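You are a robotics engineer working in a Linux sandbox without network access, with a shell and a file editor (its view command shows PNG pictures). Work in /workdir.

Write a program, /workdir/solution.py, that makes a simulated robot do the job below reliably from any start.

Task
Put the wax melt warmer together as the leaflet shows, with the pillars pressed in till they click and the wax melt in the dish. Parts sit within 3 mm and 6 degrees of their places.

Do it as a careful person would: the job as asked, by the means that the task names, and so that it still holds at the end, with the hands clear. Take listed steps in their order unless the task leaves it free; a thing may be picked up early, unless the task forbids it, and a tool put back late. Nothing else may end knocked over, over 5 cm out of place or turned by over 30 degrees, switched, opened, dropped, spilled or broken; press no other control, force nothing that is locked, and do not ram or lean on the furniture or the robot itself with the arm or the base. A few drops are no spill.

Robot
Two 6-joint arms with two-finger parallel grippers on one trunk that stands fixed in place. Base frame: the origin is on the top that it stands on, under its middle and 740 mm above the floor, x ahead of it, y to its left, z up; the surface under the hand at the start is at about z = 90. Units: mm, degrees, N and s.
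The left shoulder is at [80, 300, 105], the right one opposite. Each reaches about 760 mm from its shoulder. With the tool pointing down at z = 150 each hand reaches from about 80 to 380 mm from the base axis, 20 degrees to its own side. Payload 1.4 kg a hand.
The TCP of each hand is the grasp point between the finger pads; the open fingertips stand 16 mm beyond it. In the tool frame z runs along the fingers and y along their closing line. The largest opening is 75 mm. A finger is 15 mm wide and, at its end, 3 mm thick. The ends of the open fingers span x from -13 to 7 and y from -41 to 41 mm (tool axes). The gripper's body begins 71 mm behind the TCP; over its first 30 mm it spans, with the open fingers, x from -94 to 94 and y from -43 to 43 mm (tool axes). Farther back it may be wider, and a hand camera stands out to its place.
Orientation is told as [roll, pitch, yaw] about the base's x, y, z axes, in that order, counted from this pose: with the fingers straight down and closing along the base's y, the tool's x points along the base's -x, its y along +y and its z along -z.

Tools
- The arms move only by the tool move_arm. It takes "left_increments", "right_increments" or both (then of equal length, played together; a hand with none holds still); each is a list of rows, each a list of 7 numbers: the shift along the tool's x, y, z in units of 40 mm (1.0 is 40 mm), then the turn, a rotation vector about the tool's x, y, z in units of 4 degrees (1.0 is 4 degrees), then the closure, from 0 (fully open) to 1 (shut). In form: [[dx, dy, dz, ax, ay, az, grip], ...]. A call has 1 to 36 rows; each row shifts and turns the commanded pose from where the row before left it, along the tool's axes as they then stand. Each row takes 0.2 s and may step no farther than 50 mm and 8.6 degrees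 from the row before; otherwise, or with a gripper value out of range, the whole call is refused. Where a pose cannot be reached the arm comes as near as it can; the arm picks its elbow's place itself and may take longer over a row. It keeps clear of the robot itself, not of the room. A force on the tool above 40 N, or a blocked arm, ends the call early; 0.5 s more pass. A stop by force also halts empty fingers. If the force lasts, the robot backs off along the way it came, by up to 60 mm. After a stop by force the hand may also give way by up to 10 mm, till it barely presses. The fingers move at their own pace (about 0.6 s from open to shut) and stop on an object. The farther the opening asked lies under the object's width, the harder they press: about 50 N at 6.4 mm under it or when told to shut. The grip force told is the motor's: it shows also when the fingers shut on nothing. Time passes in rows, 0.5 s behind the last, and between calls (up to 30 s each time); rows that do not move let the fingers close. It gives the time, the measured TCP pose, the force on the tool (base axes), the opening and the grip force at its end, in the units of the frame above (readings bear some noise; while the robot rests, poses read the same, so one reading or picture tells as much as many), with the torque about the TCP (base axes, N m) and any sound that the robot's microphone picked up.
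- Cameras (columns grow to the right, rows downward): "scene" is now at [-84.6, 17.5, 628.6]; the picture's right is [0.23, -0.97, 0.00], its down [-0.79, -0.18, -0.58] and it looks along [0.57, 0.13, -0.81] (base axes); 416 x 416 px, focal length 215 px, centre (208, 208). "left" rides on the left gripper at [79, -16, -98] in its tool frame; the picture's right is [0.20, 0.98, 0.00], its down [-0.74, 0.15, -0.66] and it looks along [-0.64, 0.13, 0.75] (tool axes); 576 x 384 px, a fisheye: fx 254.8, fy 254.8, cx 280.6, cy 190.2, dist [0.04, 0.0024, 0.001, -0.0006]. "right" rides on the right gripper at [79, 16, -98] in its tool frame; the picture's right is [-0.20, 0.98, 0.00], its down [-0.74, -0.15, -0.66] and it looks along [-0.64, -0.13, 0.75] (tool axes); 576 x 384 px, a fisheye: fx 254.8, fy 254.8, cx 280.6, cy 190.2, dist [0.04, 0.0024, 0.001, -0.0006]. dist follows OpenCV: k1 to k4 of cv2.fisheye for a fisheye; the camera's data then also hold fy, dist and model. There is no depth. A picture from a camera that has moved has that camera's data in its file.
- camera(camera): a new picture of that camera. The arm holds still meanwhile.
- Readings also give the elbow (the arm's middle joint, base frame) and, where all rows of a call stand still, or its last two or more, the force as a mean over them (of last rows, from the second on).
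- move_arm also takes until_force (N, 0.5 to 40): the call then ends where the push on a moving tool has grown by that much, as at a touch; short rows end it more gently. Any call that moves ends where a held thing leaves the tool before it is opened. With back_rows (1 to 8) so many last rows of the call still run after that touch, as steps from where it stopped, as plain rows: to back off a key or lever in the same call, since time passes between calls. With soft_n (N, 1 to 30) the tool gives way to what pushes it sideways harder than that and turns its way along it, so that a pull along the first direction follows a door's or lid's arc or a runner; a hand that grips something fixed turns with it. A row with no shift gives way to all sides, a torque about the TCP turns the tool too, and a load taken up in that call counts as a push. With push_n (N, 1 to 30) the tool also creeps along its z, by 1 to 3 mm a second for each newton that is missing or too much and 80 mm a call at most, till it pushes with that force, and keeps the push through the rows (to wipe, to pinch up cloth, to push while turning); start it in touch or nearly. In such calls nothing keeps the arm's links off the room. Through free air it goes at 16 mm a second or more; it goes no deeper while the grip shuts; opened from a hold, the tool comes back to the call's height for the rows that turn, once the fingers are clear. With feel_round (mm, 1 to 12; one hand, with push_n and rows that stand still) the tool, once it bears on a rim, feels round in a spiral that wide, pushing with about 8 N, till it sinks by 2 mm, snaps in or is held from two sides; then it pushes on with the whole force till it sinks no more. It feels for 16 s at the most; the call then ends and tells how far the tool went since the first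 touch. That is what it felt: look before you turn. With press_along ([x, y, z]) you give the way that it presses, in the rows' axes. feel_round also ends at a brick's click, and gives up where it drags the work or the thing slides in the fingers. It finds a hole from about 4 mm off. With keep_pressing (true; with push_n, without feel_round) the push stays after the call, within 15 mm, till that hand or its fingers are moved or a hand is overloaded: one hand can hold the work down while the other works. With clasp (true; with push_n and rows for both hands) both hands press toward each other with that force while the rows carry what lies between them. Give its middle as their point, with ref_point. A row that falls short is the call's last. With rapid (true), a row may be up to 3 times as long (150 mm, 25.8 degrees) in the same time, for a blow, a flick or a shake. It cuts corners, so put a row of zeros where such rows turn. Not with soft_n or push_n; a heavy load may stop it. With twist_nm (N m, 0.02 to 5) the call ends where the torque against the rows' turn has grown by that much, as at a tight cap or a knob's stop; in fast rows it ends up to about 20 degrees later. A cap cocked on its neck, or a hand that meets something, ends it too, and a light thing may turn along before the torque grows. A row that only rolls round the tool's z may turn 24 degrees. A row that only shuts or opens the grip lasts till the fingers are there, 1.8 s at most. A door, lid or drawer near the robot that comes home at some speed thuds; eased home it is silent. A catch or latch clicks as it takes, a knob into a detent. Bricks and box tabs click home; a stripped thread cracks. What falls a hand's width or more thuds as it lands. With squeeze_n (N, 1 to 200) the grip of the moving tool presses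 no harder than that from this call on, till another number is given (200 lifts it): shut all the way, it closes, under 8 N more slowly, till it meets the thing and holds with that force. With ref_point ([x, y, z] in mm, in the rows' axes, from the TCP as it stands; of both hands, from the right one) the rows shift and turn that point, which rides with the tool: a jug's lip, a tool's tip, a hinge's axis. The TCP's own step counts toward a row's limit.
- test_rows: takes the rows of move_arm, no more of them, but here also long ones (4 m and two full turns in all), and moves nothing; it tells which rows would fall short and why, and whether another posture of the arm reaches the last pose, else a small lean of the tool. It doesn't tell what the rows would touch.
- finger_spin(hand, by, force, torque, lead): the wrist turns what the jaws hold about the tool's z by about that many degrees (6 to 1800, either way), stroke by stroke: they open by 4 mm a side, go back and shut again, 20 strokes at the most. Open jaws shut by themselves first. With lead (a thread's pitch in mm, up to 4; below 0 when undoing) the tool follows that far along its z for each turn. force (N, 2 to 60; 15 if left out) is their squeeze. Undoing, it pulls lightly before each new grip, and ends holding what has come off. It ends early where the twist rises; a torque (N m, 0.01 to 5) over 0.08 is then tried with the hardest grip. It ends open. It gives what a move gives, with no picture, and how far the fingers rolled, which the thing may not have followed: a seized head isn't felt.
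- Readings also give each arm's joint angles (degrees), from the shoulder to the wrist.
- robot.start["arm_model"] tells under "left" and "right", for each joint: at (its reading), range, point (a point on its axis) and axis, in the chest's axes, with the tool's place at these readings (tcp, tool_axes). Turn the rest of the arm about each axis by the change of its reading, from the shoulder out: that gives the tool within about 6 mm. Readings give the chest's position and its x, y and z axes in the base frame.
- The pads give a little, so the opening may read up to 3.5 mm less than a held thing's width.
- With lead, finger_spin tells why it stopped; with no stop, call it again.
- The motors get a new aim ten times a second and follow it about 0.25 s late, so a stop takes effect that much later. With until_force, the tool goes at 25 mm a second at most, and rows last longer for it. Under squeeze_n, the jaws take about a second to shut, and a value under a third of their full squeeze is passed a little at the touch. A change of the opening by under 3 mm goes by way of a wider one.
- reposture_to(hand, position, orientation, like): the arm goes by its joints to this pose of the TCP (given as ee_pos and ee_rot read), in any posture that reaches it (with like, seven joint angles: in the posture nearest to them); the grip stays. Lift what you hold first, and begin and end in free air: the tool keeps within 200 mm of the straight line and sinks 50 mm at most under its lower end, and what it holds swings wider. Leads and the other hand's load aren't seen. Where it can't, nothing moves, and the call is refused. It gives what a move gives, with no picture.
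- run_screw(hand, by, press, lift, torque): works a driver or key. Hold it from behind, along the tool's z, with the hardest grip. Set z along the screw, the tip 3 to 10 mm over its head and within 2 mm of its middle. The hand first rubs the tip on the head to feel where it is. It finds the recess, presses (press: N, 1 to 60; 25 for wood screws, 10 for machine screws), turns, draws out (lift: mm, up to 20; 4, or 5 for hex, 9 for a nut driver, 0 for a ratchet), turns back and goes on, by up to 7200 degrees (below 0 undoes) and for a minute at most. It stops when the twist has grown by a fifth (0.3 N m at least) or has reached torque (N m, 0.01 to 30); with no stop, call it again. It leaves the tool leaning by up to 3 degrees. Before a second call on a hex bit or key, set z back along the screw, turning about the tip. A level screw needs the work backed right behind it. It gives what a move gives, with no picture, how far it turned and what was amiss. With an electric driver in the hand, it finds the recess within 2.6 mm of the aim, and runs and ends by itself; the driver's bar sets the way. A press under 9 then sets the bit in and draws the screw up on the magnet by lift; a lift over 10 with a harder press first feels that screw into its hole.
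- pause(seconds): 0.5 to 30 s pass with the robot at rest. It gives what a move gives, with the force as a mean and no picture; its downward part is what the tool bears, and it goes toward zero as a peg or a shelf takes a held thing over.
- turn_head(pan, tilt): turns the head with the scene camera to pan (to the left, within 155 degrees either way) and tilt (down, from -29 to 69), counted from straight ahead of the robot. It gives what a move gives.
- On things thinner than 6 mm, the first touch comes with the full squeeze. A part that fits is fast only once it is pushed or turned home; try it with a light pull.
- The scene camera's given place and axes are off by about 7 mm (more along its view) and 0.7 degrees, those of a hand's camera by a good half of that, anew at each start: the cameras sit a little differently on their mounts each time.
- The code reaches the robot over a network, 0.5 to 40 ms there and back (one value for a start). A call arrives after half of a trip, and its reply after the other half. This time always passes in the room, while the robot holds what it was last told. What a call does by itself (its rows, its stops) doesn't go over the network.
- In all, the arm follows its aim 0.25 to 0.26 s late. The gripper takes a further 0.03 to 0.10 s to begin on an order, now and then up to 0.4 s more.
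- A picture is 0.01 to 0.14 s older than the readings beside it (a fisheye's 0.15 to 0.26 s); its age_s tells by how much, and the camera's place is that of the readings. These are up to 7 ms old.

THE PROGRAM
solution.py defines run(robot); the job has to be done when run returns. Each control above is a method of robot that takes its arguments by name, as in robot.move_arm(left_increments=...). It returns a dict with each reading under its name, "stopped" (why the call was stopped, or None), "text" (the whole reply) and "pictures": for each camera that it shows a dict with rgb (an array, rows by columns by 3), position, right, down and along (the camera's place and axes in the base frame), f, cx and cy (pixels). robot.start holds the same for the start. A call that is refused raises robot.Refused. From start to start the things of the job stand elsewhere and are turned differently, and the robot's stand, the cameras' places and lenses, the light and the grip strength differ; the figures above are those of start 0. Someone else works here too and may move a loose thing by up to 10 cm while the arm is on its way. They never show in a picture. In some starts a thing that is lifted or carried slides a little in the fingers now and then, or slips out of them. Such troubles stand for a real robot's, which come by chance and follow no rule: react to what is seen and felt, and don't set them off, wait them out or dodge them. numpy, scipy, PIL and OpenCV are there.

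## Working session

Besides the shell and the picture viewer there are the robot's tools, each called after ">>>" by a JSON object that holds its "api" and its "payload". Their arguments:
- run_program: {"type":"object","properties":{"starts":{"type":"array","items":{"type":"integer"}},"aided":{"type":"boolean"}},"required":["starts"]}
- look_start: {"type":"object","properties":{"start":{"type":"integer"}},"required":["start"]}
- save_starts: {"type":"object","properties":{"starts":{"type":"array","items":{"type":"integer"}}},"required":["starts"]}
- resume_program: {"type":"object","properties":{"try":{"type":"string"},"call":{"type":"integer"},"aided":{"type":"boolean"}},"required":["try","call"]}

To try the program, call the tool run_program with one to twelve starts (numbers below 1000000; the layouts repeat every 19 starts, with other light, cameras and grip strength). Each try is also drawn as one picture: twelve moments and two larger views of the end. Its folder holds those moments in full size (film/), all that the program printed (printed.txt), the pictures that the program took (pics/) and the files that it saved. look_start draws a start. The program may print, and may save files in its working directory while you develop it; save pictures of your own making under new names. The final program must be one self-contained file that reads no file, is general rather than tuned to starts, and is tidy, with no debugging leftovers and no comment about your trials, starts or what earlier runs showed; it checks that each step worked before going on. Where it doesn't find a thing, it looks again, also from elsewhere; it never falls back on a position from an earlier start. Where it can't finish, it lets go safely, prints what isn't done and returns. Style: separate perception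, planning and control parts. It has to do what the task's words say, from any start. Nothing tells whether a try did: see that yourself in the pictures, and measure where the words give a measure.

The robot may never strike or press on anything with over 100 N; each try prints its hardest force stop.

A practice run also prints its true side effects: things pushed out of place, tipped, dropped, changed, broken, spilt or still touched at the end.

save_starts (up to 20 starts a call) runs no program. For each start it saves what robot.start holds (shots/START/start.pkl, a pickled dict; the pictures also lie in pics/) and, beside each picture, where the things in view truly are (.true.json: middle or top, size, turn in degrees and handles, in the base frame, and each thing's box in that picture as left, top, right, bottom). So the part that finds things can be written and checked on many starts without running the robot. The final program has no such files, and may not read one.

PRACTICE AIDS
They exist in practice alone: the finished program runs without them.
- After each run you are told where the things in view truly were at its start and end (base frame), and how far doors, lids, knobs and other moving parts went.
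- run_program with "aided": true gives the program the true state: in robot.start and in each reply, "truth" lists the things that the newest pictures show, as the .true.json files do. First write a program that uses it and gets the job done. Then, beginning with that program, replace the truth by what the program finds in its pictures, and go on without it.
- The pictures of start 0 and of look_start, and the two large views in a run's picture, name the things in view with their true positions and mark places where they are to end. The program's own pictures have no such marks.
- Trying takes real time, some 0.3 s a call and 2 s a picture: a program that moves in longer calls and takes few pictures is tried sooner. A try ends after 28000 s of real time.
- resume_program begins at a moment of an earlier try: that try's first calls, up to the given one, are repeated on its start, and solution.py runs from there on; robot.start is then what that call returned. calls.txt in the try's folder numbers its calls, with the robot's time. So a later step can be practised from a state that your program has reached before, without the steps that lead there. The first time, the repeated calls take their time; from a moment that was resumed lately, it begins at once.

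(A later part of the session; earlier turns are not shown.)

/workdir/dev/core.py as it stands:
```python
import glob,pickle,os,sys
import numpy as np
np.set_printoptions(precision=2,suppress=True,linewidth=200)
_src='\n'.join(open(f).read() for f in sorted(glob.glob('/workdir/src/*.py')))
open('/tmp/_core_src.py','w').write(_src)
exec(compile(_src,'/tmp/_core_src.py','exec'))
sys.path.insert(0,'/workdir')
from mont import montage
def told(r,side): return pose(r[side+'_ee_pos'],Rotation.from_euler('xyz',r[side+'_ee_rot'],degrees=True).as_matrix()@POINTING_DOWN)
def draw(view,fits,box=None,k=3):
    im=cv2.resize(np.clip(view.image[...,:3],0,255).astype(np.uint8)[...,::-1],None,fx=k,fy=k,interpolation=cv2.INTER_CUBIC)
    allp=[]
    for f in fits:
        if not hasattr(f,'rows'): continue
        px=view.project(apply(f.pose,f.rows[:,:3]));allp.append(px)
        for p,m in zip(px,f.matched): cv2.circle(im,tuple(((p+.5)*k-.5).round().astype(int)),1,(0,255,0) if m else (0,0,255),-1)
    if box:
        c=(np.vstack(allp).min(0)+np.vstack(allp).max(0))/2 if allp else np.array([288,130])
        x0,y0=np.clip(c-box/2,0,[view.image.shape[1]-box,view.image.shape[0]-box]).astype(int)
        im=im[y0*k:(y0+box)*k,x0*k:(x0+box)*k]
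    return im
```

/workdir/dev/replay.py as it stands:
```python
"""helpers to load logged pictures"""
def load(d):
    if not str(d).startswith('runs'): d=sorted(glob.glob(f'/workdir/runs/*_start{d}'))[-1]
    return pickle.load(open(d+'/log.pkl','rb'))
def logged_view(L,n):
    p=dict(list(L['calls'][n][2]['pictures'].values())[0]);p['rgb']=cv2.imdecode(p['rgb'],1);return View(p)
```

>>> {"api": "run_program", "payload": {"starts": [271,272,273,274,275,276,277,278,279,280,281,282]}}

```text
start 271: the program ran to its end; ended at 297 s after 237 calls; force stops 0; side effects: none; picture: runs/027_start271/film.png
truly, at the start (base frame, mm): slate base middle [341.0, 222.0, 11.0], turned 168.0 degrees; tealight middle [310.0, 80.0, 8.0], turned 16.0 degrees; dish ring middle [198.0, -22.0, 5.0], turned -115.0 degrees; melt dish middle [357.0, -100.0, 16.0], turned 53.0 degrees; wax melt middle [327.0, 411.0, 10.0], turned -146.0 degrees; brass pillar middle [550.0, 320.0, 60.0], turned -166.0 degrees; brass pillar middle [506.0, 309.0, 60.0], turned -166.0 degrees; brass pillar middle [463.0, 298.0, 60.0], turned -166.0 degrees; pillar rack middle [506.0, 309.0, 11.0], turned -166.0 degrees; warmer leaflet middle [660.0, 108.0, 133.0], turned -141.0 degrees; second window handle middle [590.0, -228.0, 487.0], turned to 0.0 degrees (shut 0.0, open 90.0)
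truly, at the end (base frame, mm): slate base middle [340.0, 222.0, 11.0], turned 168.0 degrees; tealight middle [340.0, 222.0, 25.0], turned 42.0 degrees; dish ring middle [340.0, 222.0, 105.0], turned -72.0 degrees; melt dish middle [340.0, 222.0, 114.0], turned 91.0 degrees; wax melt middle [341.0, 222.0, 123.0], turned 176.0 degrees; brass pillar middle [309.0, 251.0, 60.0], turned -180.0 degrees; brass pillar middle [332.0, 180.0, 60.0], turned 169.0 degrees
truly, parts that move: second window handle turns from 0 (shut) to 90 (open) degrees: 0 at the start, 0 to 0 on the way, 0 at the end
The warmer is put together.

start 272: the program ran to its end; ended at 460 s after 354 calls; force stops 0; side effects: none; picture: runs/027_start272/film.png
truly, at the start (base frame, mm): slate base middle [506.0, -217.0, 11.0], turned 83.0 degrees; tealight middle [269.0, 335.0, 8.0], turned 54.0 degrees; dish ring middle [240.0, -50.0, 5.0], turned 96.0 degrees; melt dish middle [379.0, -81.0, 16.0], turned -122.0 degrees; wax melt middle [374.0, 395.0, 10.0], turned 94.0 degrees; brass pillar middle [378.0, 211.0, 60.0], turned -63.0 degrees; brass pillar middle [399.0, 171.0, 60.0], turned -63.0 degrees; brass pillar middle [419.0, 131.0, 60.0], turned -63.0 degrees; pillar rack middle [399.0, 171.0, 11.0], turned -63.0 degrees; warmer leaflet middle [617.0, 309.0, 133.0], turned -89.0 degrees
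truly, at the end (base frame, mm): slate base middle [507.0, -217.0, 11.0], turned 84.0 degrees; tealight middle [507.0, -217.0, 25.0], turned -91.0 degrees; dish ring middle [507.0, -217.0, 105.0], turned 84.0 degrees; melt dish middle [507.0, -218.0, 114.0], turned -146.0 degrees; wax melt middle [507.0, -219.0, 123.0], turned -69.0 degrees; brass pillar middle [464.0, -212.0, 60.0], turned -109.0 degrees; brass pillar middle [524.0, -256.0, 60.0], turned -113.0 degrees; brass pillar middle [532.0, -182.0, 60.0], turned -99.0 degrees; pillar rack middle [398.0, 171.0, 11.0], turned -62.0 degrees; warmer leaflet middle [617.0, 309.0, 133.0], turned -89.0 degrees
truly, parts that move: second window handle turns from 0 (shut) to 90 (open) degrees: 0 at the start, 0 to 0 on the way, 0 at the end
The warmer is put together.

start 273: the program ran to its end; ended at 454 s after 314 calls; force stops 0; side effects: none; picture: runs/027_start273/film.png
truly, at the start (base frame, mm): slate base middle [328.0, 232.0, 11.0], turned 142.0 degrees; tealight middle [297.0, 380.0, 8.0], turned 55.0 degrees; dish ring middle [253.0, 109.0, 5.0], turned -131.0 degrees; melt dish middle [392.0, 6.0, 16.0], turned -92.0 degrees; wax melt middle [181.0, 444.0, 10.0], turned -96.0 degrees; brass pillar middle [561.0, 348.0, 60.0], turned -135.0 degrees; brass pillar middle [529.0, 316.0, 60.0], turned -135.0 degrees; brass pillar middle [497.0, 284.0, 60.0], turned -135.0 degrees; second window handle middle [555.0, -193.0, 487.0], turned to 0.0 degrees (shut 0.0, open 90.0); pillar rack middle [529.0, 316.0, 11.0], turned -135.0 degrees
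truly, at the end (base frame, mm): slate base middle [328.0, 232.0, 11.0], turned 142.0 degrees; tealight middle [328.0, 233.0, 25.0], turned 18.0 degrees; dish ring middle [328.0, 232.0, 105.0], turned -98.0 degrees; melt dish middle [329.0, 233.0, 114.0], turned -56.0 degrees; wax melt middle [328.0, 233.0, 123.0], turned 169.0 degrees; brass pillar middle [312.0, 272.0, 60.0], turned -148.0 degrees; brass pillar middle [302.0, 198.0, 60.0], turned -175.0 degrees; brass pillar middle [371.0, 226.0, 60.0], turned -178.0 degrees; second window handle middle [555.0, -193.0, 487.0], turned to 0.0 degrees (shut 0.0, open 90.0)
truly, parts that move: second window handle turns from 0 (shut) to 90 (open) degrees: 0 at the start, 0 to 0 on the way, 0 at the end
Trouble: the melt dish slipped out of the fingers.
The warmer is put together.

start 274: the program ran to its end; ended at 340 s after 259 calls; force stops 0; side effects: none; picture: runs/027_start274/film.png
truly, at the start (base frame, mm): slate base middle [378.0, 426.0, 11.0], turned 133.0 degrees; tealight middle [243.0, 180.0, 8.0], turned -80.0 degrees; dish ring middle [191.0, 22.0, 5.0], turned 170.0 degrees; melt dish middle [381.0, -64.0, 16.0], turned 176.0 degrees; wax melt middle [632.0, 328.0, 10.0], turned -138.0 degrees; brass pillar middle [394.0, 253.0, 60.0], turned -153.0 degrees; brass pillar middle [354.0, 232.0, 60.0], turned -153.0 degrees; brass pillar middle [314.0, 212.0, 60.0], turned -153.0 degrees; pillar rack middle [354.0, 232.0, 11.0], turned -153.0 degrees; warmer leaflet middle [635.0, 109.0, 133.0], turned -136.0 degrees; second window handle middle [555.0, -263.0, 487.0], turned to 0.0 degrees (shut 0.0, open 90.0)
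truly, at the end (base frame, mm): slate base middle [378.0, 426.0, 11.0], turned 133.0 degrees; tealight middle [378.0, 426.0, 25.0], turned 50.0 degrees; dish ring middle [377.0, 426.0, 105.0], turned -107.0 degrees; melt dish middle [378.0, 426.0, 114.0], turned -113.0 degrees; wax melt middle [377.0, 426.0, 123.0], turned -119.0 degrees; brass pillar middle [346.0, 396.0, 60.0], turned -126.0 degrees; brass pillar middle [368.0, 468.0, 60.0], turned -127.0 degrees; pillar rack middle [354.0, 232.0, 11.0], turned -153.0 degrees
truly, parts that move: second window handle turns from 0 (shut) to 90 (open) degrees: 0 at the start, 0 to 0 on the way, 0 at the end
The warmer is put together.

start 275: the program ran to its end; ended at 322 s after 261 calls; force stops 0; side effects: none; picture: runs/027_start275/film.png
truly, at the start (base frame, mm): slate base middle [351.0, 405.0, 11.0], turned -35.0 degrees; tealight middle [436.0, 139.0, 8.0], turned -100.0 degrees; dish ring middle [262.0, 215.0, 5.0], turned 66.0 degrees; melt dish middle [468.0, -55.0, 16.0], turned 57.0 degrees; wax melt middle [492.0, 177.0, 10.0], turned -139.0 degrees; brass pillar middle [560.0, 321.0, 60.0], turned -134.0 degrees; brass pillar middle [529.0, 289.0, 60.0], turned -134.0 degrees; brass pillar middle [498.0, 256.0, 60.0], turned -134.0 degrees; pillar rack middle [529.0, 289.0, 11.0], turned -134.0 degrees; warmer leaflet middle [714.0, 158.0, 133.0], turned -137.0 degrees; second window handle middle [590.0, -228.0, 487.0], turned to 0.0 degrees (shut 0.0, open 90.0)
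truly, at the end (base frame, mm): slate base middle [351.0, 405.0, 11.0], turned -35.0 degrees; tealight middle [351.0, 405.0, 25.0], turned -57.0 degrees; dish ring middle [352.0, 405.0, 105.0], turned 85.0 degrees; melt dish middle [352.0, 406.0, 114.0], turned 119.0 degrees; wax melt middle [352.0, 406.0, 123.0], turned -101.0 degrees; brass pillar middle [308.0, 409.0, 60.0], turned -112.0 degrees; brass pillar middle [369.0, 366.0, 60.0], turned -105.0 degrees
truly, parts that move: second window handle turns from 0 (shut) to 90 (open) degrees: 0 at the start, 0 to 0 on the way, 0 at the end
The warmer is put together.

start 276: the program ran to its end; ended at 347 s after 288 calls; force stops 0; side effects: none; picture: runs/027_start276/film.png
truly, at the start (base frame, mm): slate base middle [241.0, 165.0, 11.0], turned -47.0 degrees; tealight middle [364.0, 277.0, 8.0], turned 108.0 degrees; dish ring middle [84.0, -88.0, 5.0], turned 49.0 degrees; melt dish middle [413.0, -61.0, 16.0], turned -86.0 degrees; wax melt middle [242.0, 376.0, 10.0], turned -78.0 degrees; brass pillar middle [474.0, 154.0, 60.0], turned -124.0 degrees; brass pillar middle [449.0, 117.0, 60.0], turned -124.0 degrees; brass pillar middle [424.0, 80.0, 60.0], turned -124.0 degrees; pillar rack middle [449.0, 117.0, 11.0], turned -124.0 degrees; warmer leaflet middle [655.0, 88.0, 133.0], turned -139.0 degrees; second window handle middle [520.0, -299.0, 487.0], turned to 0.0 degrees (shut 0.0, open 90.0)
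truly, at the end (base frame, mm): slate base middle [241.0, 165.0, 11.0], turned -46.0 degrees; dish ring middle [241.0, 165.0, 105.0], turned 74.0 degrees; melt dish middle [242.0, 164.0, 114.0], turned -137.0 degrees; wax melt middle [241.0, 165.0, 123.0], turned -168.0 degrees; brass pillar middle [200.0, 177.0, 60.0], turned -130.0 degrees; brass pillar middle [272.0, 195.0, 60.0], turned -126.0 degrees; second window handle middle [520.0, -299.0, 487.0], turned to 0.0 degrees (shut 0.0, open 90.0)
truly, parts that move: second window handle turns from 0 (shut) to 90 (open) degrees: 0 at the start, 0 to 0 on the way, 0 at the end
The warmer is put together.

start 277: the program ran to its end; ended at 378 s after 270 calls; force stops 0; side effects: none; picture: runs/027_start277/film.png
truly, at the start (base frame, mm): slate base middle [147.0, -37.0, 11.0], turned 9.0 degrees; tealight middle [301.0, 131.0, 8.0], turned -122.0 degrees; dish ring middle [334.0, -171.0, 5.0], turned 103.0 degrees; melt dish middle [424.0, -48.0, 16.0], turned 63.0 degrees; wax melt middle [230.0, 289.0, 10.0], turned -48.0 degrees; brass pillar middle [403.0, 254.0, 60.0], turned -91.0 degrees; brass pillar middle [402.0, 209.0, 60.0], turned -91.0 degrees; brass pillar middle [401.0, 164.0, 60.0], turned -91.0 degrees; pillar rack middle [402.0, 209.0, 11.0], turned -91.0 degrees; warmer leaflet middle [594.0, 269.0, 133.0], turned -94.0 degrees
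truly, at the end (base frame, mm): slate base middle [146.0, -37.0, 11.0], turned 8.0 degrees; dish ring middle [147.0, -37.0, 105.0], turned 128.0 degrees; melt dish middle [147.0, -36.0, 114.0], turned 99.0 degrees; wax melt middle [147.0, -38.0, 123.0], turned -164.0 degrees; brass pillar middle [113.0, -64.0, 60.0], turned -158.0 degrees; brass pillar middle [140.0, 5.0, 60.0], turned -143.0 degrees; pillar rack middle [402.0, 209.0, 11.0], turned -91.0 degrees; warmer leaflet middle [594.0, 269.0, 133.0], turned -94.0 degrees
Trouble: the melt dish is not to be found.
The warmer is put together.

start 278: the program ran to its end; ended at 295 s after 230 calls; force stops 0; side effects: none; picture: runs/027_start278/film.png
truly, at the start (base frame, mm): slate base middle [308.0, 307.0, 11.0], turned -79.0 degrees; tealight middle [340.0, 156.0, 8.0], turned 37.0 degrees; dish ring middle [219.0, 97.0, 5.0], turned 22.0 degrees; melt dish middle [301.0, -53.0, 16.0], turned -88.0 degrees; wax melt middle [462.0, 384.0, 10.0], turned 53.0 degrees; brass pillar middle [562.0, 342.0, 60.0], turned -128.0 degrees; brass pillar middle [534.0, 307.0, 60.0], turned -128.0 degrees; brass pillar middle [506.0, 272.0, 60.0], turned -128.0 degrees; second window handle middle [555.0, -193.0, 487.0], turned to 0.0 degrees (shut 0.0, open 90.0)
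truly, at the end (base frame, mm): slate base middle [308.0, 307.0, 11.0], turned -79.0 degrees; tealight middle [307.0, 308.0, 25.0], turned 65.0 degrees; dish ring middle [308.0, 307.0, 105.0], turned 41.0 degrees; melt dish middle [308.0, 308.0, 114.0], turned -31.0 degrees; wax melt middle [308.0, 307.0, 123.0], turned 73.0 degrees; brass pillar middle [280.0, 340.0, 60.0], turned -123.0 degrees; brass pillar middle [293.0, 267.0, 60.0], turned -122.0 degrees
truly, parts that move: second window handle turns from 0 (shut) to 90 (open) degrees: 0 at the start, 0 to 0 on the way, 0 at the end
The warmer is put together.

start 279: the program ran to its end; ended at 306 s after 239 calls; force stops 0; side effects: none; picture: runs/027_start279/film.png
truly, at the start (base frame, mm): slate base middle [271.0, 321.0, 11.0], turned -147.0 degrees; tealight middle [284.0, 81.0, 8.0], turned -176.0 degrees; dish ring middle [116.0, 86.0, 5.0], turned -145.0 degrees; melt dish middle [338.0, 6.0, 16.0], turned -63.0 degrees; wax melt middle [402.0, 372.0, 10.0], turned 66.0 degrees; brass pillar middle [475.0, 346.0, 60.0], turned -119.0 degrees; brass pillar middle [454.0, 306.0, 60.0], turned -119.0 degrees; brass pillar middle [432.0, 267.0, 60.0], turned -119.0 degrees; pillar rack middle [454.0, 306.0, 11.0], turned -119.0 degrees; warmer leaflet middle [640.0, 258.0, 133.0], turned -134.0 degrees; second window handle middle [555.0, -263.0, 487.0], turned to 0.0 degrees (shut 0.0, open 90.0)
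truly, at the end (base frame, mm): slate base middle [271.0, 321.0, 11.0], turned -147.0 degrees; tealight middle [270.0, 322.0, 25.0], turned -125.0 degrees; dish ring middle [271.0, 321.0, 105.0], turned -27.0 degrees; melt dish middle [270.0, 321.0, 114.0], turned -10.0 degrees; wax melt middle [270.0, 322.0, 123.0], turned 15.0 degrees; brass pillar middle [228.0, 319.0, 60.0], turned -87.0 degrees; brass pillar middle [294.0, 285.0, 60.0], turned -108.0 degrees; second window handle middle [555.0, -263.0, 487.0], turned to 0.0 degrees (shut 0.0, open 90.0); pillar rack middle [454.0, 306.0, 11.0], turned -119.0 degrees
truly, parts that move: second window handle turns from 0 (shut) to 90 (open) degrees: 0 at the start, 0 to 0 on the way, 0 at the end
The warmer is put together.

start 280: the program ran to its end; ended at 371 s after 296 calls; force stops 0; side effects: none; picture: runs/027_start280/film.png
truly, at the start (base frame, mm): slate base middle [504.0, 475.0, 11.0], turned 48.0 degrees; tealight middle [341.0, 378.0, 8.0], turned -16.0 degrees; dish ring middle [295.0, 99.0, 5.0], turned -58.0 degrees; melt dish middle [420.0, -15.0, 16.0], turned 6.0 degrees; wax melt middle [354.0, 240.0, 10.0], turned -155.0 degrees; brass pillar middle [464.0, 359.0, 60.0], turned -142.0 degrees; brass pillar middle [429.0, 331.0, 60.0], turned -142.0 degrees; brass pillar middle [394.0, 303.0, 60.0], turned -142.0 degrees; pillar rack middle [429.0, 331.0, 11.0], turned -142.0 degrees; warmer leaflet middle [628.0, 229.0, 133.0], turned -137.0 degrees; second window handle middle [555.0, -193.0, 487.0], turned to 0.0 degrees (shut 0.0, open 90.0)
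truly, at the end (base frame, mm): slate base middle [504.0, 475.0, 11.0], turned 48.0 degrees; tealight middle [505.0, 476.0, 25.0], turned -40.0 degrees; dish ring middle [505.0, 475.0, 105.0], turned 48.0 degrees; melt dish middle [504.0, 476.0, 114.0], turned 71.0 degrees; wax melt middle [504.0, 476.0, 123.0], turned -121.0 degrees; brass pillar middle [495.0, 433.0, 60.0], turned -133.0 degrees; brass pillar middle [473.0, 504.0, 60.0], turned -136.0 degrees; brass pillar middle [545.0, 488.0, 60.0], turned -122.0 degrees; pillar rack middle [429.0, 331.0, 11.0], turned -142.0 degrees; second window handle middle [555.0, -193.0, 487.0], turned to 0.0 degrees (shut 0.0, open 90.0)
truly, parts that move: second window handle turns from 0 (shut) to 90 (open) degrees: 0 at the start, 0 to 0 on the way, 0 at the end
The warmer is put together.

start 281: the program ran to its end; ended at 543 s after 366 calls; force stops 0; side effects: none; picture: runs/027_start281/film.png
truly, at the start (base frame, mm): slate base middle [261.0, -1.0, 11.0], turned 164.0 degrees; tealight middle [369.0, 437.0, 8.0], turned 49.0 degrees; dish ring middle [346.0, 165.0, 5.0], turned -23.0 degrees; melt dish middle [138.0, 196.0, 16.0], turned 81.0 degrees; wax melt middle [453.0, 345.0, 10.0], turned -24.0 degrees; brass pillar middle [521.0, 309.0, 60.0], turned -114.0 degrees; brass pillar middle [503.0, 268.0, 60.0], turned -114.0 degrees; brass pillar middle [484.0, 227.0, 60.0], turned -114.0 degrees; pillar rack middle [503.0, 268.0, 11.0], turned -114.0 degrees; warmer leaflet middle [632.0, 118.0, 133.0], turned -135.0 degrees; second window handle middle [520.0, -228.0, 487.0], turned to 0.0 degrees (shut 0.0, open 90.0)
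truly, at the end (base frame, mm): slate base middle [261.0, -1.0, 11.0], turned 164.0 degrees; dish ring middle [262.0, 0.0, 105.0], turned -76.0 degrees; melt dish middle [262.0, 0.0, 114.0], turned -15.0 degrees; wax melt middle [262.0, 0.0, 123.0], turned -84.0 degrees; brass pillar middle [232.0, 30.0, 60.0], turned -174.0 degrees; brass pillar middle [249.0, -42.0, 60.0], turned -167.0 degrees; pillar rack middle [503.0, 268.0, 11.0], turned -114.0 degrees; second window handle middle [520.0, -228.0, 487.0], turned to 0.0 degrees (shut 0.0, open 90.0); warmer leaflet middle [632.0, 118.0, 133.0], turned -135.0 degrees
truly, parts that move: second window handle turns from 0 (shut) to 90 (open) degrees: 0 at the start, 0 to 0 on the way, 0 at the end
Trouble: the right arm does not get there.
Trouble: the wax melt slipped out of the fingers.
The warmer is put together.

start 282: the program ran to its end; ended at 307 s after 249 calls; force stops 0; side effects: none; picture: runs/027_start282/film.png
truly, at the start (base frame, mm): slate base middle [325.0, 163.0, 11.0], turned 159.0 degrees; tealight middle [600.0, 328.0, 8.0], turned 161.0 degrees; dish ring middle [156.0, 2.0, 5.0], turned 52.0 degrees; melt dish middle [311.0, -28.0, 16.0], turned -137.0 degrees; wax melt middle [443.0, 294.0, 10.0], turned 89.0 degrees; brass pillar middle [562.0, 224.0, 60.0], turned -131.0 degrees; brass pillar middle [532.0, 190.0, 60.0], turned -131.0 degrees; brass pillar middle [503.0, 156.0, 60.0], turned -131.0 degrees; pillar rack middle [532.0, 190.0, 11.0], turned -131.0 degrees; warmer leaflet middle [718.0, 129.0, 133.0], turned -134.0 degrees
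truly, at the end (base frame, mm): slate base middle [325.0, 163.0, 11.0], turned 158.0 degrees; tealight middle [325.0, 164.0, 25.0], turned 129.0 degrees; dish ring middle [325.0, 164.0, 105.0], turned 38.0 degrees; melt dish middle [325.0, 163.0, 114.0], turned -111.0 degrees; wax melt middle [325.0, 164.0, 123.0], turned 61.0 degrees; brass pillar middle [298.0, 197.0, 60.0], turned -147.0 degrees; brass pillar middle [309.0, 123.0, 60.0], turned -157.0 degrees
truly, parts that move: second window handle turns from 0 (shut) to 90 (open) degrees: 0 at the start, 0 to 0 on the way, 0 at the end
The warmer is put together.
```

```bash
cd /workdir && cat lg.py; grep -n -i -E "^==|dish|!!" runs/027_start277/dev.txt | cut -c1-170 | head -50
```

```text
"""lg.py start [from_pattern] [lines] : compact log"""
import sys,glob,re
d=sys.argv[1]
if not d.startswith('runs'): d=sorted(glob.glob(f'/workdir/runs/*_start{d}'))[-1]
lines=open(d+'/dev.txt').read().split('\n')
pat=sys.argv[2] if len(sys.argv)>2 else '== fit_part'
n=int(sys.argv[3]) if len(sys.argv)>3 else 60
i=next(k for k,l in enumerate(lines) if re.search(pat,l))
for l in [l for l in lines[i:] if ' picture ' not in l][:n]:
    l=re.sub(r' +',' ',l).replace('move_arm ','').replace("'until_force'",'uf').replace('the force on the tool changed by as much as was asked','FORCE').replace('[ ','[').replace(' ]',']')
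    print(l[:170])
1:== survey
24:    search dish ring [(0.81, [334.0, -174.0]), (0.4, [118.0, -38.0]), (0.3, [438.0, -54.0]), (0.27, [410.0, 166.0])]
25:    sight #27 dish ring ok  sh 0.94 n 165 sur 1.4 [ 338.81 -168.9     0.22] yaw 104.4 tilt 0.1
26:    sight #24 dish ring ok  sh 0.93 n 167 sur 2.2 [ 335.15 -174.22   -0.09] yaw 102.5 tilt 0.2
27:    sight #18 dish ring ok  sh 0.91 n 171 sur 1.5 [ 335.67 -172.51    0.06] yaw 102.8 tilt 0.1
28:    sight #15 dish ring ok  sh 0.85 n 159 sur 1.6 [ 337.48 -179.11   -0.45] yaw 101.8 tilt 0.0
29:    sight #12 dish ring BAD sh 0.00 n 0 sur 0.0 
30:    sight #9 dish ring BAD sh 0.00 n 0 sur 0.0 
31:    sight #6 dish ring ok  sh 0.99 n 180 sur 1.0 [ 338.18 -177.96   -2.02] yaw 102.2 tilt 0.1
32:    sight #21 dish ring ok  sh 0.99 n 180 sur 0.7 [ 338.18 -177.9    -1.52] yaw 102.2 tilt 0.1
60:    search melt dish [(0.22, [480.0, 162.0]), (0.19, [32.0, -410.0]), (0.18, [118.0, -258.0]), (0.17, [502.0, 358.0])]
70:== fit_part tealight
73:== take left tealight tealight
89:== put left tealight
116:== fit_part brass pillar
118:!! TROUBLE there is no room for the right hand
119:== take left brass pillar brass pillar
135:== put left brass pillar
153:== fit_part brass pillar
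155:!! TROUBLE there is no room for the right hand
156:== take left brass pillar brass pillar
172:== put left brass pillar
190:== fit_part brass pillar
192:!! TROUBLE there is no room for the right hand
193:== take left brass pillar brass pillar
209:== put left brass pillar
227:== fit_part dish ring
230:== take right dish ring dish ring
234:    sight #146 dish ring ok  sh 0.94 n 160 sur 1.8 [ 337.46 -174.89    0.24] yaw 102.1 tilt 0.1
238:    sight #149 dish ring ok  sh 0.96 n 160 sur 1.2 [ 337.62 -174.68    0.08] yaw 102.2 tilt 0.1
241:    sight #152 dish ring ok  sh 0.93 n 151 sur 0.7 [ 337.81 -174.89    0.08] yaw 102.1 tilt 0.0
245:    held dish ring  ok  sh 0.89 n 149 sur 0.2 [-0.06  0.07  0.   -0.19 -0.12  0.17]
246:== put right dish ring
249:    held dish ring  ok  sh 0.78 n 131 sur 0.4 [-0.11  0.13  0.21 -0.13 -0.26  0.18]
254:    held dish ring  ok  sh 0.80 n 133 sur 0.5 [-0.1   0.1   0.25 -0.18 -0.29  0.14]
260:    held dish ring  ok  sh 0.79 n 119 sur 0.5 [ 0.18  0.14  0.15 -0.08 -0.29  0.66]
267:    member dish ring ok  sh 0.90 n 111 sur 0.6 [ 0.1   0.06 -0.09 -0.11  0.17 -0.  ]
268:== fit_part melt dish
269:!! TROUBLE the melt dish is not to be found
270:== survey
316:    search melt dish [(0.27, [430.0, -52.0]), (0.19, [505.0, 185.0]), (0.19, [30.0, -415.0]), (0.16, [490.0, 60.0])]
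317:    sight #195 melt dish ok  sh 0.78 n 68 sur 1.2 [427.44 -53.67   1.1 ] yaw -130.0 tilt 0.2
318:    sight #198 melt dish ok  sh 0.90 n 78 sur 2.4 [427.26 -55.24   1.88] yaw -130.0 tilt 0.3
319:    sight #186 melt dish ok  sh 0.87 n 76 sur 1.7 [426.9  -51.83   0.17] yaw -129.9 tilt 0.1
320:    sight #183 melt dish ok  sh 0.89 n 77 sur 1.4 [427.55 -51.25  -0.03] yaw -129.9 tilt 0.1
321:    sight #189 melt dish ok  sh 0.95 n 82 sur 1.4 [427.16 -52.11   1.24] yaw -130.0 tilt 0.2
322:    sight #180 melt dish BAD sh 0.00 n 0 sur 0.0 
323:    sight #177 melt dish ok  sh 0.58 n 52 sur 2.9 [428.13 -51.55 -10.16] yaw -130.0 tilt 0.4
324:    sight #192 melt dish ok  sh 0.62 n 55 sur 2.7 [428.37 -51.68  -9.64] yaw -130.0 tilt 0.4
325:== fit_part melt dish
```

```bash
cd /workdir && grep -n -B12 -A6 "does not get there" runs/027_start281/dev.txt | cut -c1-220 | head -50; cat dev/trace.py
```

```text
304-#192 move_arm left n=5 t=255.8  [76.3, 497.2, 192.0] F [0.0, 1.9, 2.2] w 40.2 0.2  
305-== take right melt dish melt dish
306-#193 move_arm right n=1 t=256.6  [244.2, -379.6, 185.1] F [0.1, -0.3, -0.3] w 75.0 0.1  
307-#194 move_arm right n=36 t=264.6  [103.9, -59.5, 210.4] F [0.8, -1.8, -0.2] w 75.0 0.2  
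308-#195 move_arm right n=13 t=267.8  [140.0, 193.0, 83.8] F [-1.4, -6.4, -0.6] w 75.0 0.1  
309-#197 picture right
310-    sight #197 melt dish ok  sh 0.95 n 98 sur 1.9 [130.25 194.98   0.05] yaw -144.8 tilt 0.2
311-    how [127.  25.   0.   0.]
312-#198 move_arm right n=5 t=270.7  [128.4, 207.4, 54.4] F [-1.0, -2.3, 0.3] w 75.0 0.0  
313-#200 picture right
314-    sight #200 melt dish ok  sh 0.81 n 83 sur 1.7 [130.2  194.29   0.21] yaw -144.9 tilt 0.2
315-#201 move_arm right n=2 t=272.7  [128.4, 207.4, 54.4] F [0.6, -1.3, 0.4] w 75.0 0.1  {'right hand out of reach, approached as far as the arm can': "row 1 (row 1: the arm would meet the robot's body; short by 6.0 mm a
316:!! TROUBLE the right arm does not get there
317-== survey
318-#202 move_arm left n=1 t=273.6  [76.0, 497.5, 191.7] F [-0.6, -0.2, -1.3] w 75.1 0.2  
319-#203 move_arm right n=5 t=275.1  [129.1, 208.1, 79.1] F [-0.4, -6.1, -1.9] w 75.0 0.1  
320-#204 move_arm right n=14 t=278.7  [130.2, 206.3, 173.3] F [-0.5, -5.4, -1.9] w 75.0 0.0  
321-#205 move_arm right n=36 t=286.9  [232.2, -247.4, 193.8] F [-2.1, 0.1, -2.8] w 75.0 0.0  
322-#206 move_arm right n=6 t=288.6  [260.1, -293.8, 185.2] F [-1.7, 0.4, -1.5] w 75.0 0.0  


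# ---------------- development tracing (not part of the final program) ----------------
import pickle, traceback, time, sys
np.set_printoptions(precision=2, suppress=True, linewidth=220)
class Trace:
    out=None; calls=[]; npic=0; fits=[]; view=None
def say(*a): print(*a,file=Trace.out,flush=True)
class Recorder:
    def __init__(s,robot):
        s._r=robot;s.start=robot.start;s.Refused=robot.Refused;Trace.calls.append(('start',{},s._slim(robot.start)))
    def _slim(s,r):
        r=dict(r)
        if r.get('pictures'):
            r['pictures']={k:dict(v,rgb=cv2.imencode('.png',np.asarray(v['rgb']))[1]) for k,v in r['pictures'].items()}
        return r
    def __getattr__(s,name):
        def call(**kw):
            r=getattr(s._r,name)(**kw);Trace.calls.append((name,kw,s._slim(r)));n=len(Trace.calls)-1
            if name=='camera': say(f"#{n} picture {kw['camera']}");Trace.truth=r.get('truth')
            elif name=='pause' and 'heard' in r: say(f"#{n} pause",r['heard'])
            elif name!='pause':
                h='left' if 'left_increments' in kw else 'right'
                extra={k:v for k,v in r.items() if k not in s.start and k!='taken' and 'stopped' not in k and 'allow' not in k and 'mean' not in k}
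                say(f"#{n} {name} {h} n={len(kw.get(h+'_increments',[]))} t={r.get('time_s')}",{k:v for k,v in kw.items() if 'increments' not in k} or '',r.get(h+'_ee_pos'),'F',r.get(h+'_force'),'w',r.get(h+'_gripper_width'),r.get(h+'_gripper_force'),(r['stopped'] or '')[:95],extra or '')
            return r
        return call
_fit=Fit.__init__
def _fit_init(s,view,*a,**k):
    _fit(s,view,*a,**k);Trace.last=s
Fit.__init__=_fit_init
def _note(view,name,ok):
    f=Trace.last
    if f is None: return 'no fit'
    if hasattr(f,'rows'): Trace.fits.append((view.number,name,ok,view.project(apply(f.pose,f.rows[:,:3])).astype(np.float32),f.matched))
    return f"{'ok ' if ok else 'BAD'} sh {f.share:.2f} n {f.count} sur {f.surprise:.1f}"
_view=View.__init__
def _view_init(s,p): _view(s,p);s.number=len(Trace.calls)-1
View.__init__=_view_init
def _wrap(cls,name,report):
    old=getattr(cls,name)
    def new(s,*a,**k):
        Trace.last=None;r=old(s,*a,**k);report(s,r,*a,**k);return r
    setattr(cls,name,new)
def _p(T): return f"{T[:3,3]} yaw {bearing(T[:2,0]):.1f} tilt {tilt_of(T):.1f}"
_wrap(World,'sight',lambda s,r,view,thing,guess=None: say(f"    sight #{view.number} {thing.shape.name}",_note(view,thing.shape.name,r is not None),(_q(thing.shape,thing.pose) if thing.tumbled else _p(thing.pose)) if r else ''))
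def _held(s,view,load):
    g0=load.gripped
    if not hasattr(load,'first'): load.first=g0
    r=_sh(s,view,load);Trace.last=r or Trace.last
    Trace.held.append((view.number,load.shape.name,inverse(view.camera.mount)@load.pose,view.camera.mount,g0,view.pose,[(x.normals,x.offsets) for x in view.fingers]))
    say(f"    held {load.shape.name} {'SLIP' if load.gripped is not g0 else ''}",_note(view,'held',r is not None),step_between(np.eye(4),load.pose@inverse(load.first)));return r
_sh=World.sight_held;World.sight_held=_held
_wrap(World,'sight',lambda s,r,view,thing,guess=None: Trace.seen.append((view.number,thing.shape.name,inverse(view.pose)@thing.pose,None,None,view.pose,[(x.normals,x.offsets) for x in view.blockers],len(thing.members))) if r else None)
_wrap(Assembler,'offset',lambda s,r,*a: say("    offset",np.array(r)))
_wrap(World,'sight_member',lambda s,r,view,m: say(f"    member {m.shape.name}",_note(view,'member',r is not None),step_between(m.pose,r) if r is not None else ''))
_wrap(World,'search',lambda s,r,views,shape,**k: say(f"    search {shape.name}",[(round(m,2),p[:2,3].round().tolist()) for m,p in r]))
_wrap(Dispatcher,'next_move',lambda s,r,*a: say("    move",(r[0],r[1].place[:3,3].round(),r[2].place[:3,3].round()) if r else None))
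_wrap(Assembler,'hover',lambda s,r,*a: say("    how",np.round(r)))
_wrap(Planner,'_detour',lambda s,r,*a: say("    DETOUR",r and len(r)))
def _enter(name):
    old=getattr(Assembler,name)
    def new(s,*a,**k):
        say(f"== {name}",*[getattr(x,'side',None) or getattr(x,'name',None) or getattr(getattr(x,'shape',None),'name','') for x in a]);return old(s,*a,**k)
    setattr(Assembler,name,new)
for _n in ('take','put','survey','withdraw','hunt','lay_down','lose'): _enter(_n)
def _q(sh,T): return f"mid {apply(T,sh.middle).round(1)} axis {T[:3,2]}"
_wrap(Hunt,'best',lambda s,r,c,reach: say(f"    HUNT {s.shape.name} reach {reach} at {c.round()}: {r[0]:.2f}",_q(s.shape,r[1]) if r[1] is not None else ''))
_wrap(Hunt,'_shake',lambda s,r,w,v,rest: r[0]>0.15 and say(f"      guess{'R' if rest else ' '} #{v.number} {_q(s.shape,w)} -> {r[0]:.2f} {_q(s.shape,r[1])}"))
_nm=Assembler.next_move
def _next(s): say('== fit_part',s.steps_left()[0].name);return _nm(s)
Assembler.next_move=_next
_trouble=Trouble.__init__
def _trouble_init(s,*a): say('!! TROUBLE',*a);_trouble(s,*a)
Trouble.__init__=_trouble_init
_ainit=Assembler.__init__
def _a_init(s,robot): _ainit(s,robot);Trace.job=s
Assembler.__init__=_a_init
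_run=run
def run(robot):
    Trace.out=open('dev.txt','w');Trace.calls=[];Trace.fits=[];Trace.held=[];Trace.seen=[];t0=time.process_time()
    try: _run(Recorder(robot))
    except Exception:
        say(traceback.format_exc());print(traceback.format_exc().strip().split('\n')[-1][-150:])
    for a in Trace.job.arms.values(): say('model',a.side,a.model.values)
    say('cpu',time.process_time()-t0)
    ids={};cal=Trace.job.world.calibration
    S=[(getattr(st.camera,'side','scene'),st.joints,st.told_pose,None if spot is None else ids.setdefault(spot,len(ids)),None if spot is None else spot.pose,p,step,cov) for st,spot,p,step,cov in cal.sightings]
    pickle.dump(dict(S=S,mount={s:a.model.told_mount for s,a in Trace.job.arms.items()},values={s:a.model.values for s,a in Trace.job.arms.items()},seen=Trace.seen,snaps=Trace.snaps,calls=Trace.calls,fits=Trace.fits,held=Trace.held),open('log.pkl','wb'))
```

```bash
cd /workdir && sed -i 's/say("    how",np.round(r))/say("    how",r and np.round(r))/' dev/trace.py && cat sv.py && rm -f v/sv.png && python3 sv.py 277 15,18,24,27 && cat dev/state.py
```

```text
"""usage: sv.py run_dir n1,n2,.. [cx cy w h k] [plain]  -> v/sv.png"""
import sys,pickle,cv2,numpy as np,glob
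d=sys.argv[1]
if not d.startswith('runs'): d=sorted(glob.glob(f'runs/*_start{d}'))[-1]
L=pickle.load(open(d+'/log.pkl','rb'))
ns=[int(x) for x in sys.argv[2].split(',')]
plain='plain' in sys.argv
a=[x for x in sys.argv[3:] if x!='plain']
cx,cy,w,h,k=(map(float,a[:5]) if len(a)>=5 else (288,192,576,384,1))
ims=[]
for n in ns:
    pics=L['calls'][n][2]['pictures'];p=list(pics.values())[0]
    im=cv2.imdecode(p['rgb'],1)[...,::-1].copy()
    x0,y0=int(max(cx-w/2,0)),int(max(cy-h/2,0))
    im=cv2.resize(im[y0:y0+int(h),x0:x0+int(w)],None,fx=k,fy=k,interpolation=cv2.INTER_CUBIC)
    if not plain:
        last={}
        for f in L['fits']:
            if f[0]==n: last[f[1]]=f
        for _,name,ok,px,m in last.values():
            for q,mm in zip(px,m):
                c=tuple((((q-(x0,y0))+.5)*k-.5).round().astype(int))
                cv2.circle(im,c,1 if k>=2 else 0,((0,255,0) if ok else (255,255,0)) if mm else (0,0,255),-1)
    cv2.putText(im,str(n),(3,14),0,.5,(0,0,255),1);ims.append(im)
H=max(i.shape[0] for i in ims);W=max(i.shape[1] for i in ims)
cols=max(1,min(len(ims),1400//W));rows=-(-len(ims)//cols)
out=np.zeros((rows*H,cols*W,3),np.uint8)
for i,im in enumerate(ims): out[i//cols*H:i//cols*H+im.shape[0],i%cols*W:i%cols*W+im.shape[1]]=im
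cv2.imwrite('v/sv.png',out);print(out.shape)
(768, 1152, 3)
from core import *
exec(open('/workdir/dev/replay.py').read())
SH={s.name:s for s in (BASE,RING,TEALIGHT,DISH,MELT,PILLAR,RACK,LEAFLET,SILL)}
def restore(snap):
    M={}
    for s,a in snap['arms'].items():
        M[s]=ArmModel(s,a['mount']);M[s].values=a['values'].copy();M[s].refused=list(a['refused'])
    W=World([*M.values()])
    def mk(t,holder=None):
        x=Thing(SH[t[0]],t[1],holder,t[2]);x.seated,x.seen=t[3:5];x.members=[mk(m,x) for m in t[5]];return x
    for t in snap['things']: W.things[SH[t[0]]]=mk(t)
    for m in M.values():
        c=W.calibration.columns[m];W.calibration.covariance[c,c]*=0.0004
    return W,M
def snap_at(L,call,tag=None): return [s for s in L['snaps'] if s['call']<=call and tag in (None,s['tag'])][-1]
def view_at(L,n,M=None):
    s=[s for s in L['snaps'] if s['call']==n and 'view' in s][0];v=logged_view(L,n)
    v.pose=s['view'][0];v.blockers=[Solid(*x) for x in s['view'][1]];v.joints=s['view'][2];v.number=n
    if M and s['view'][3]: v.camera=M[s['view'][3]];v.pose=v.camera.place(v)[0]
    return v
```

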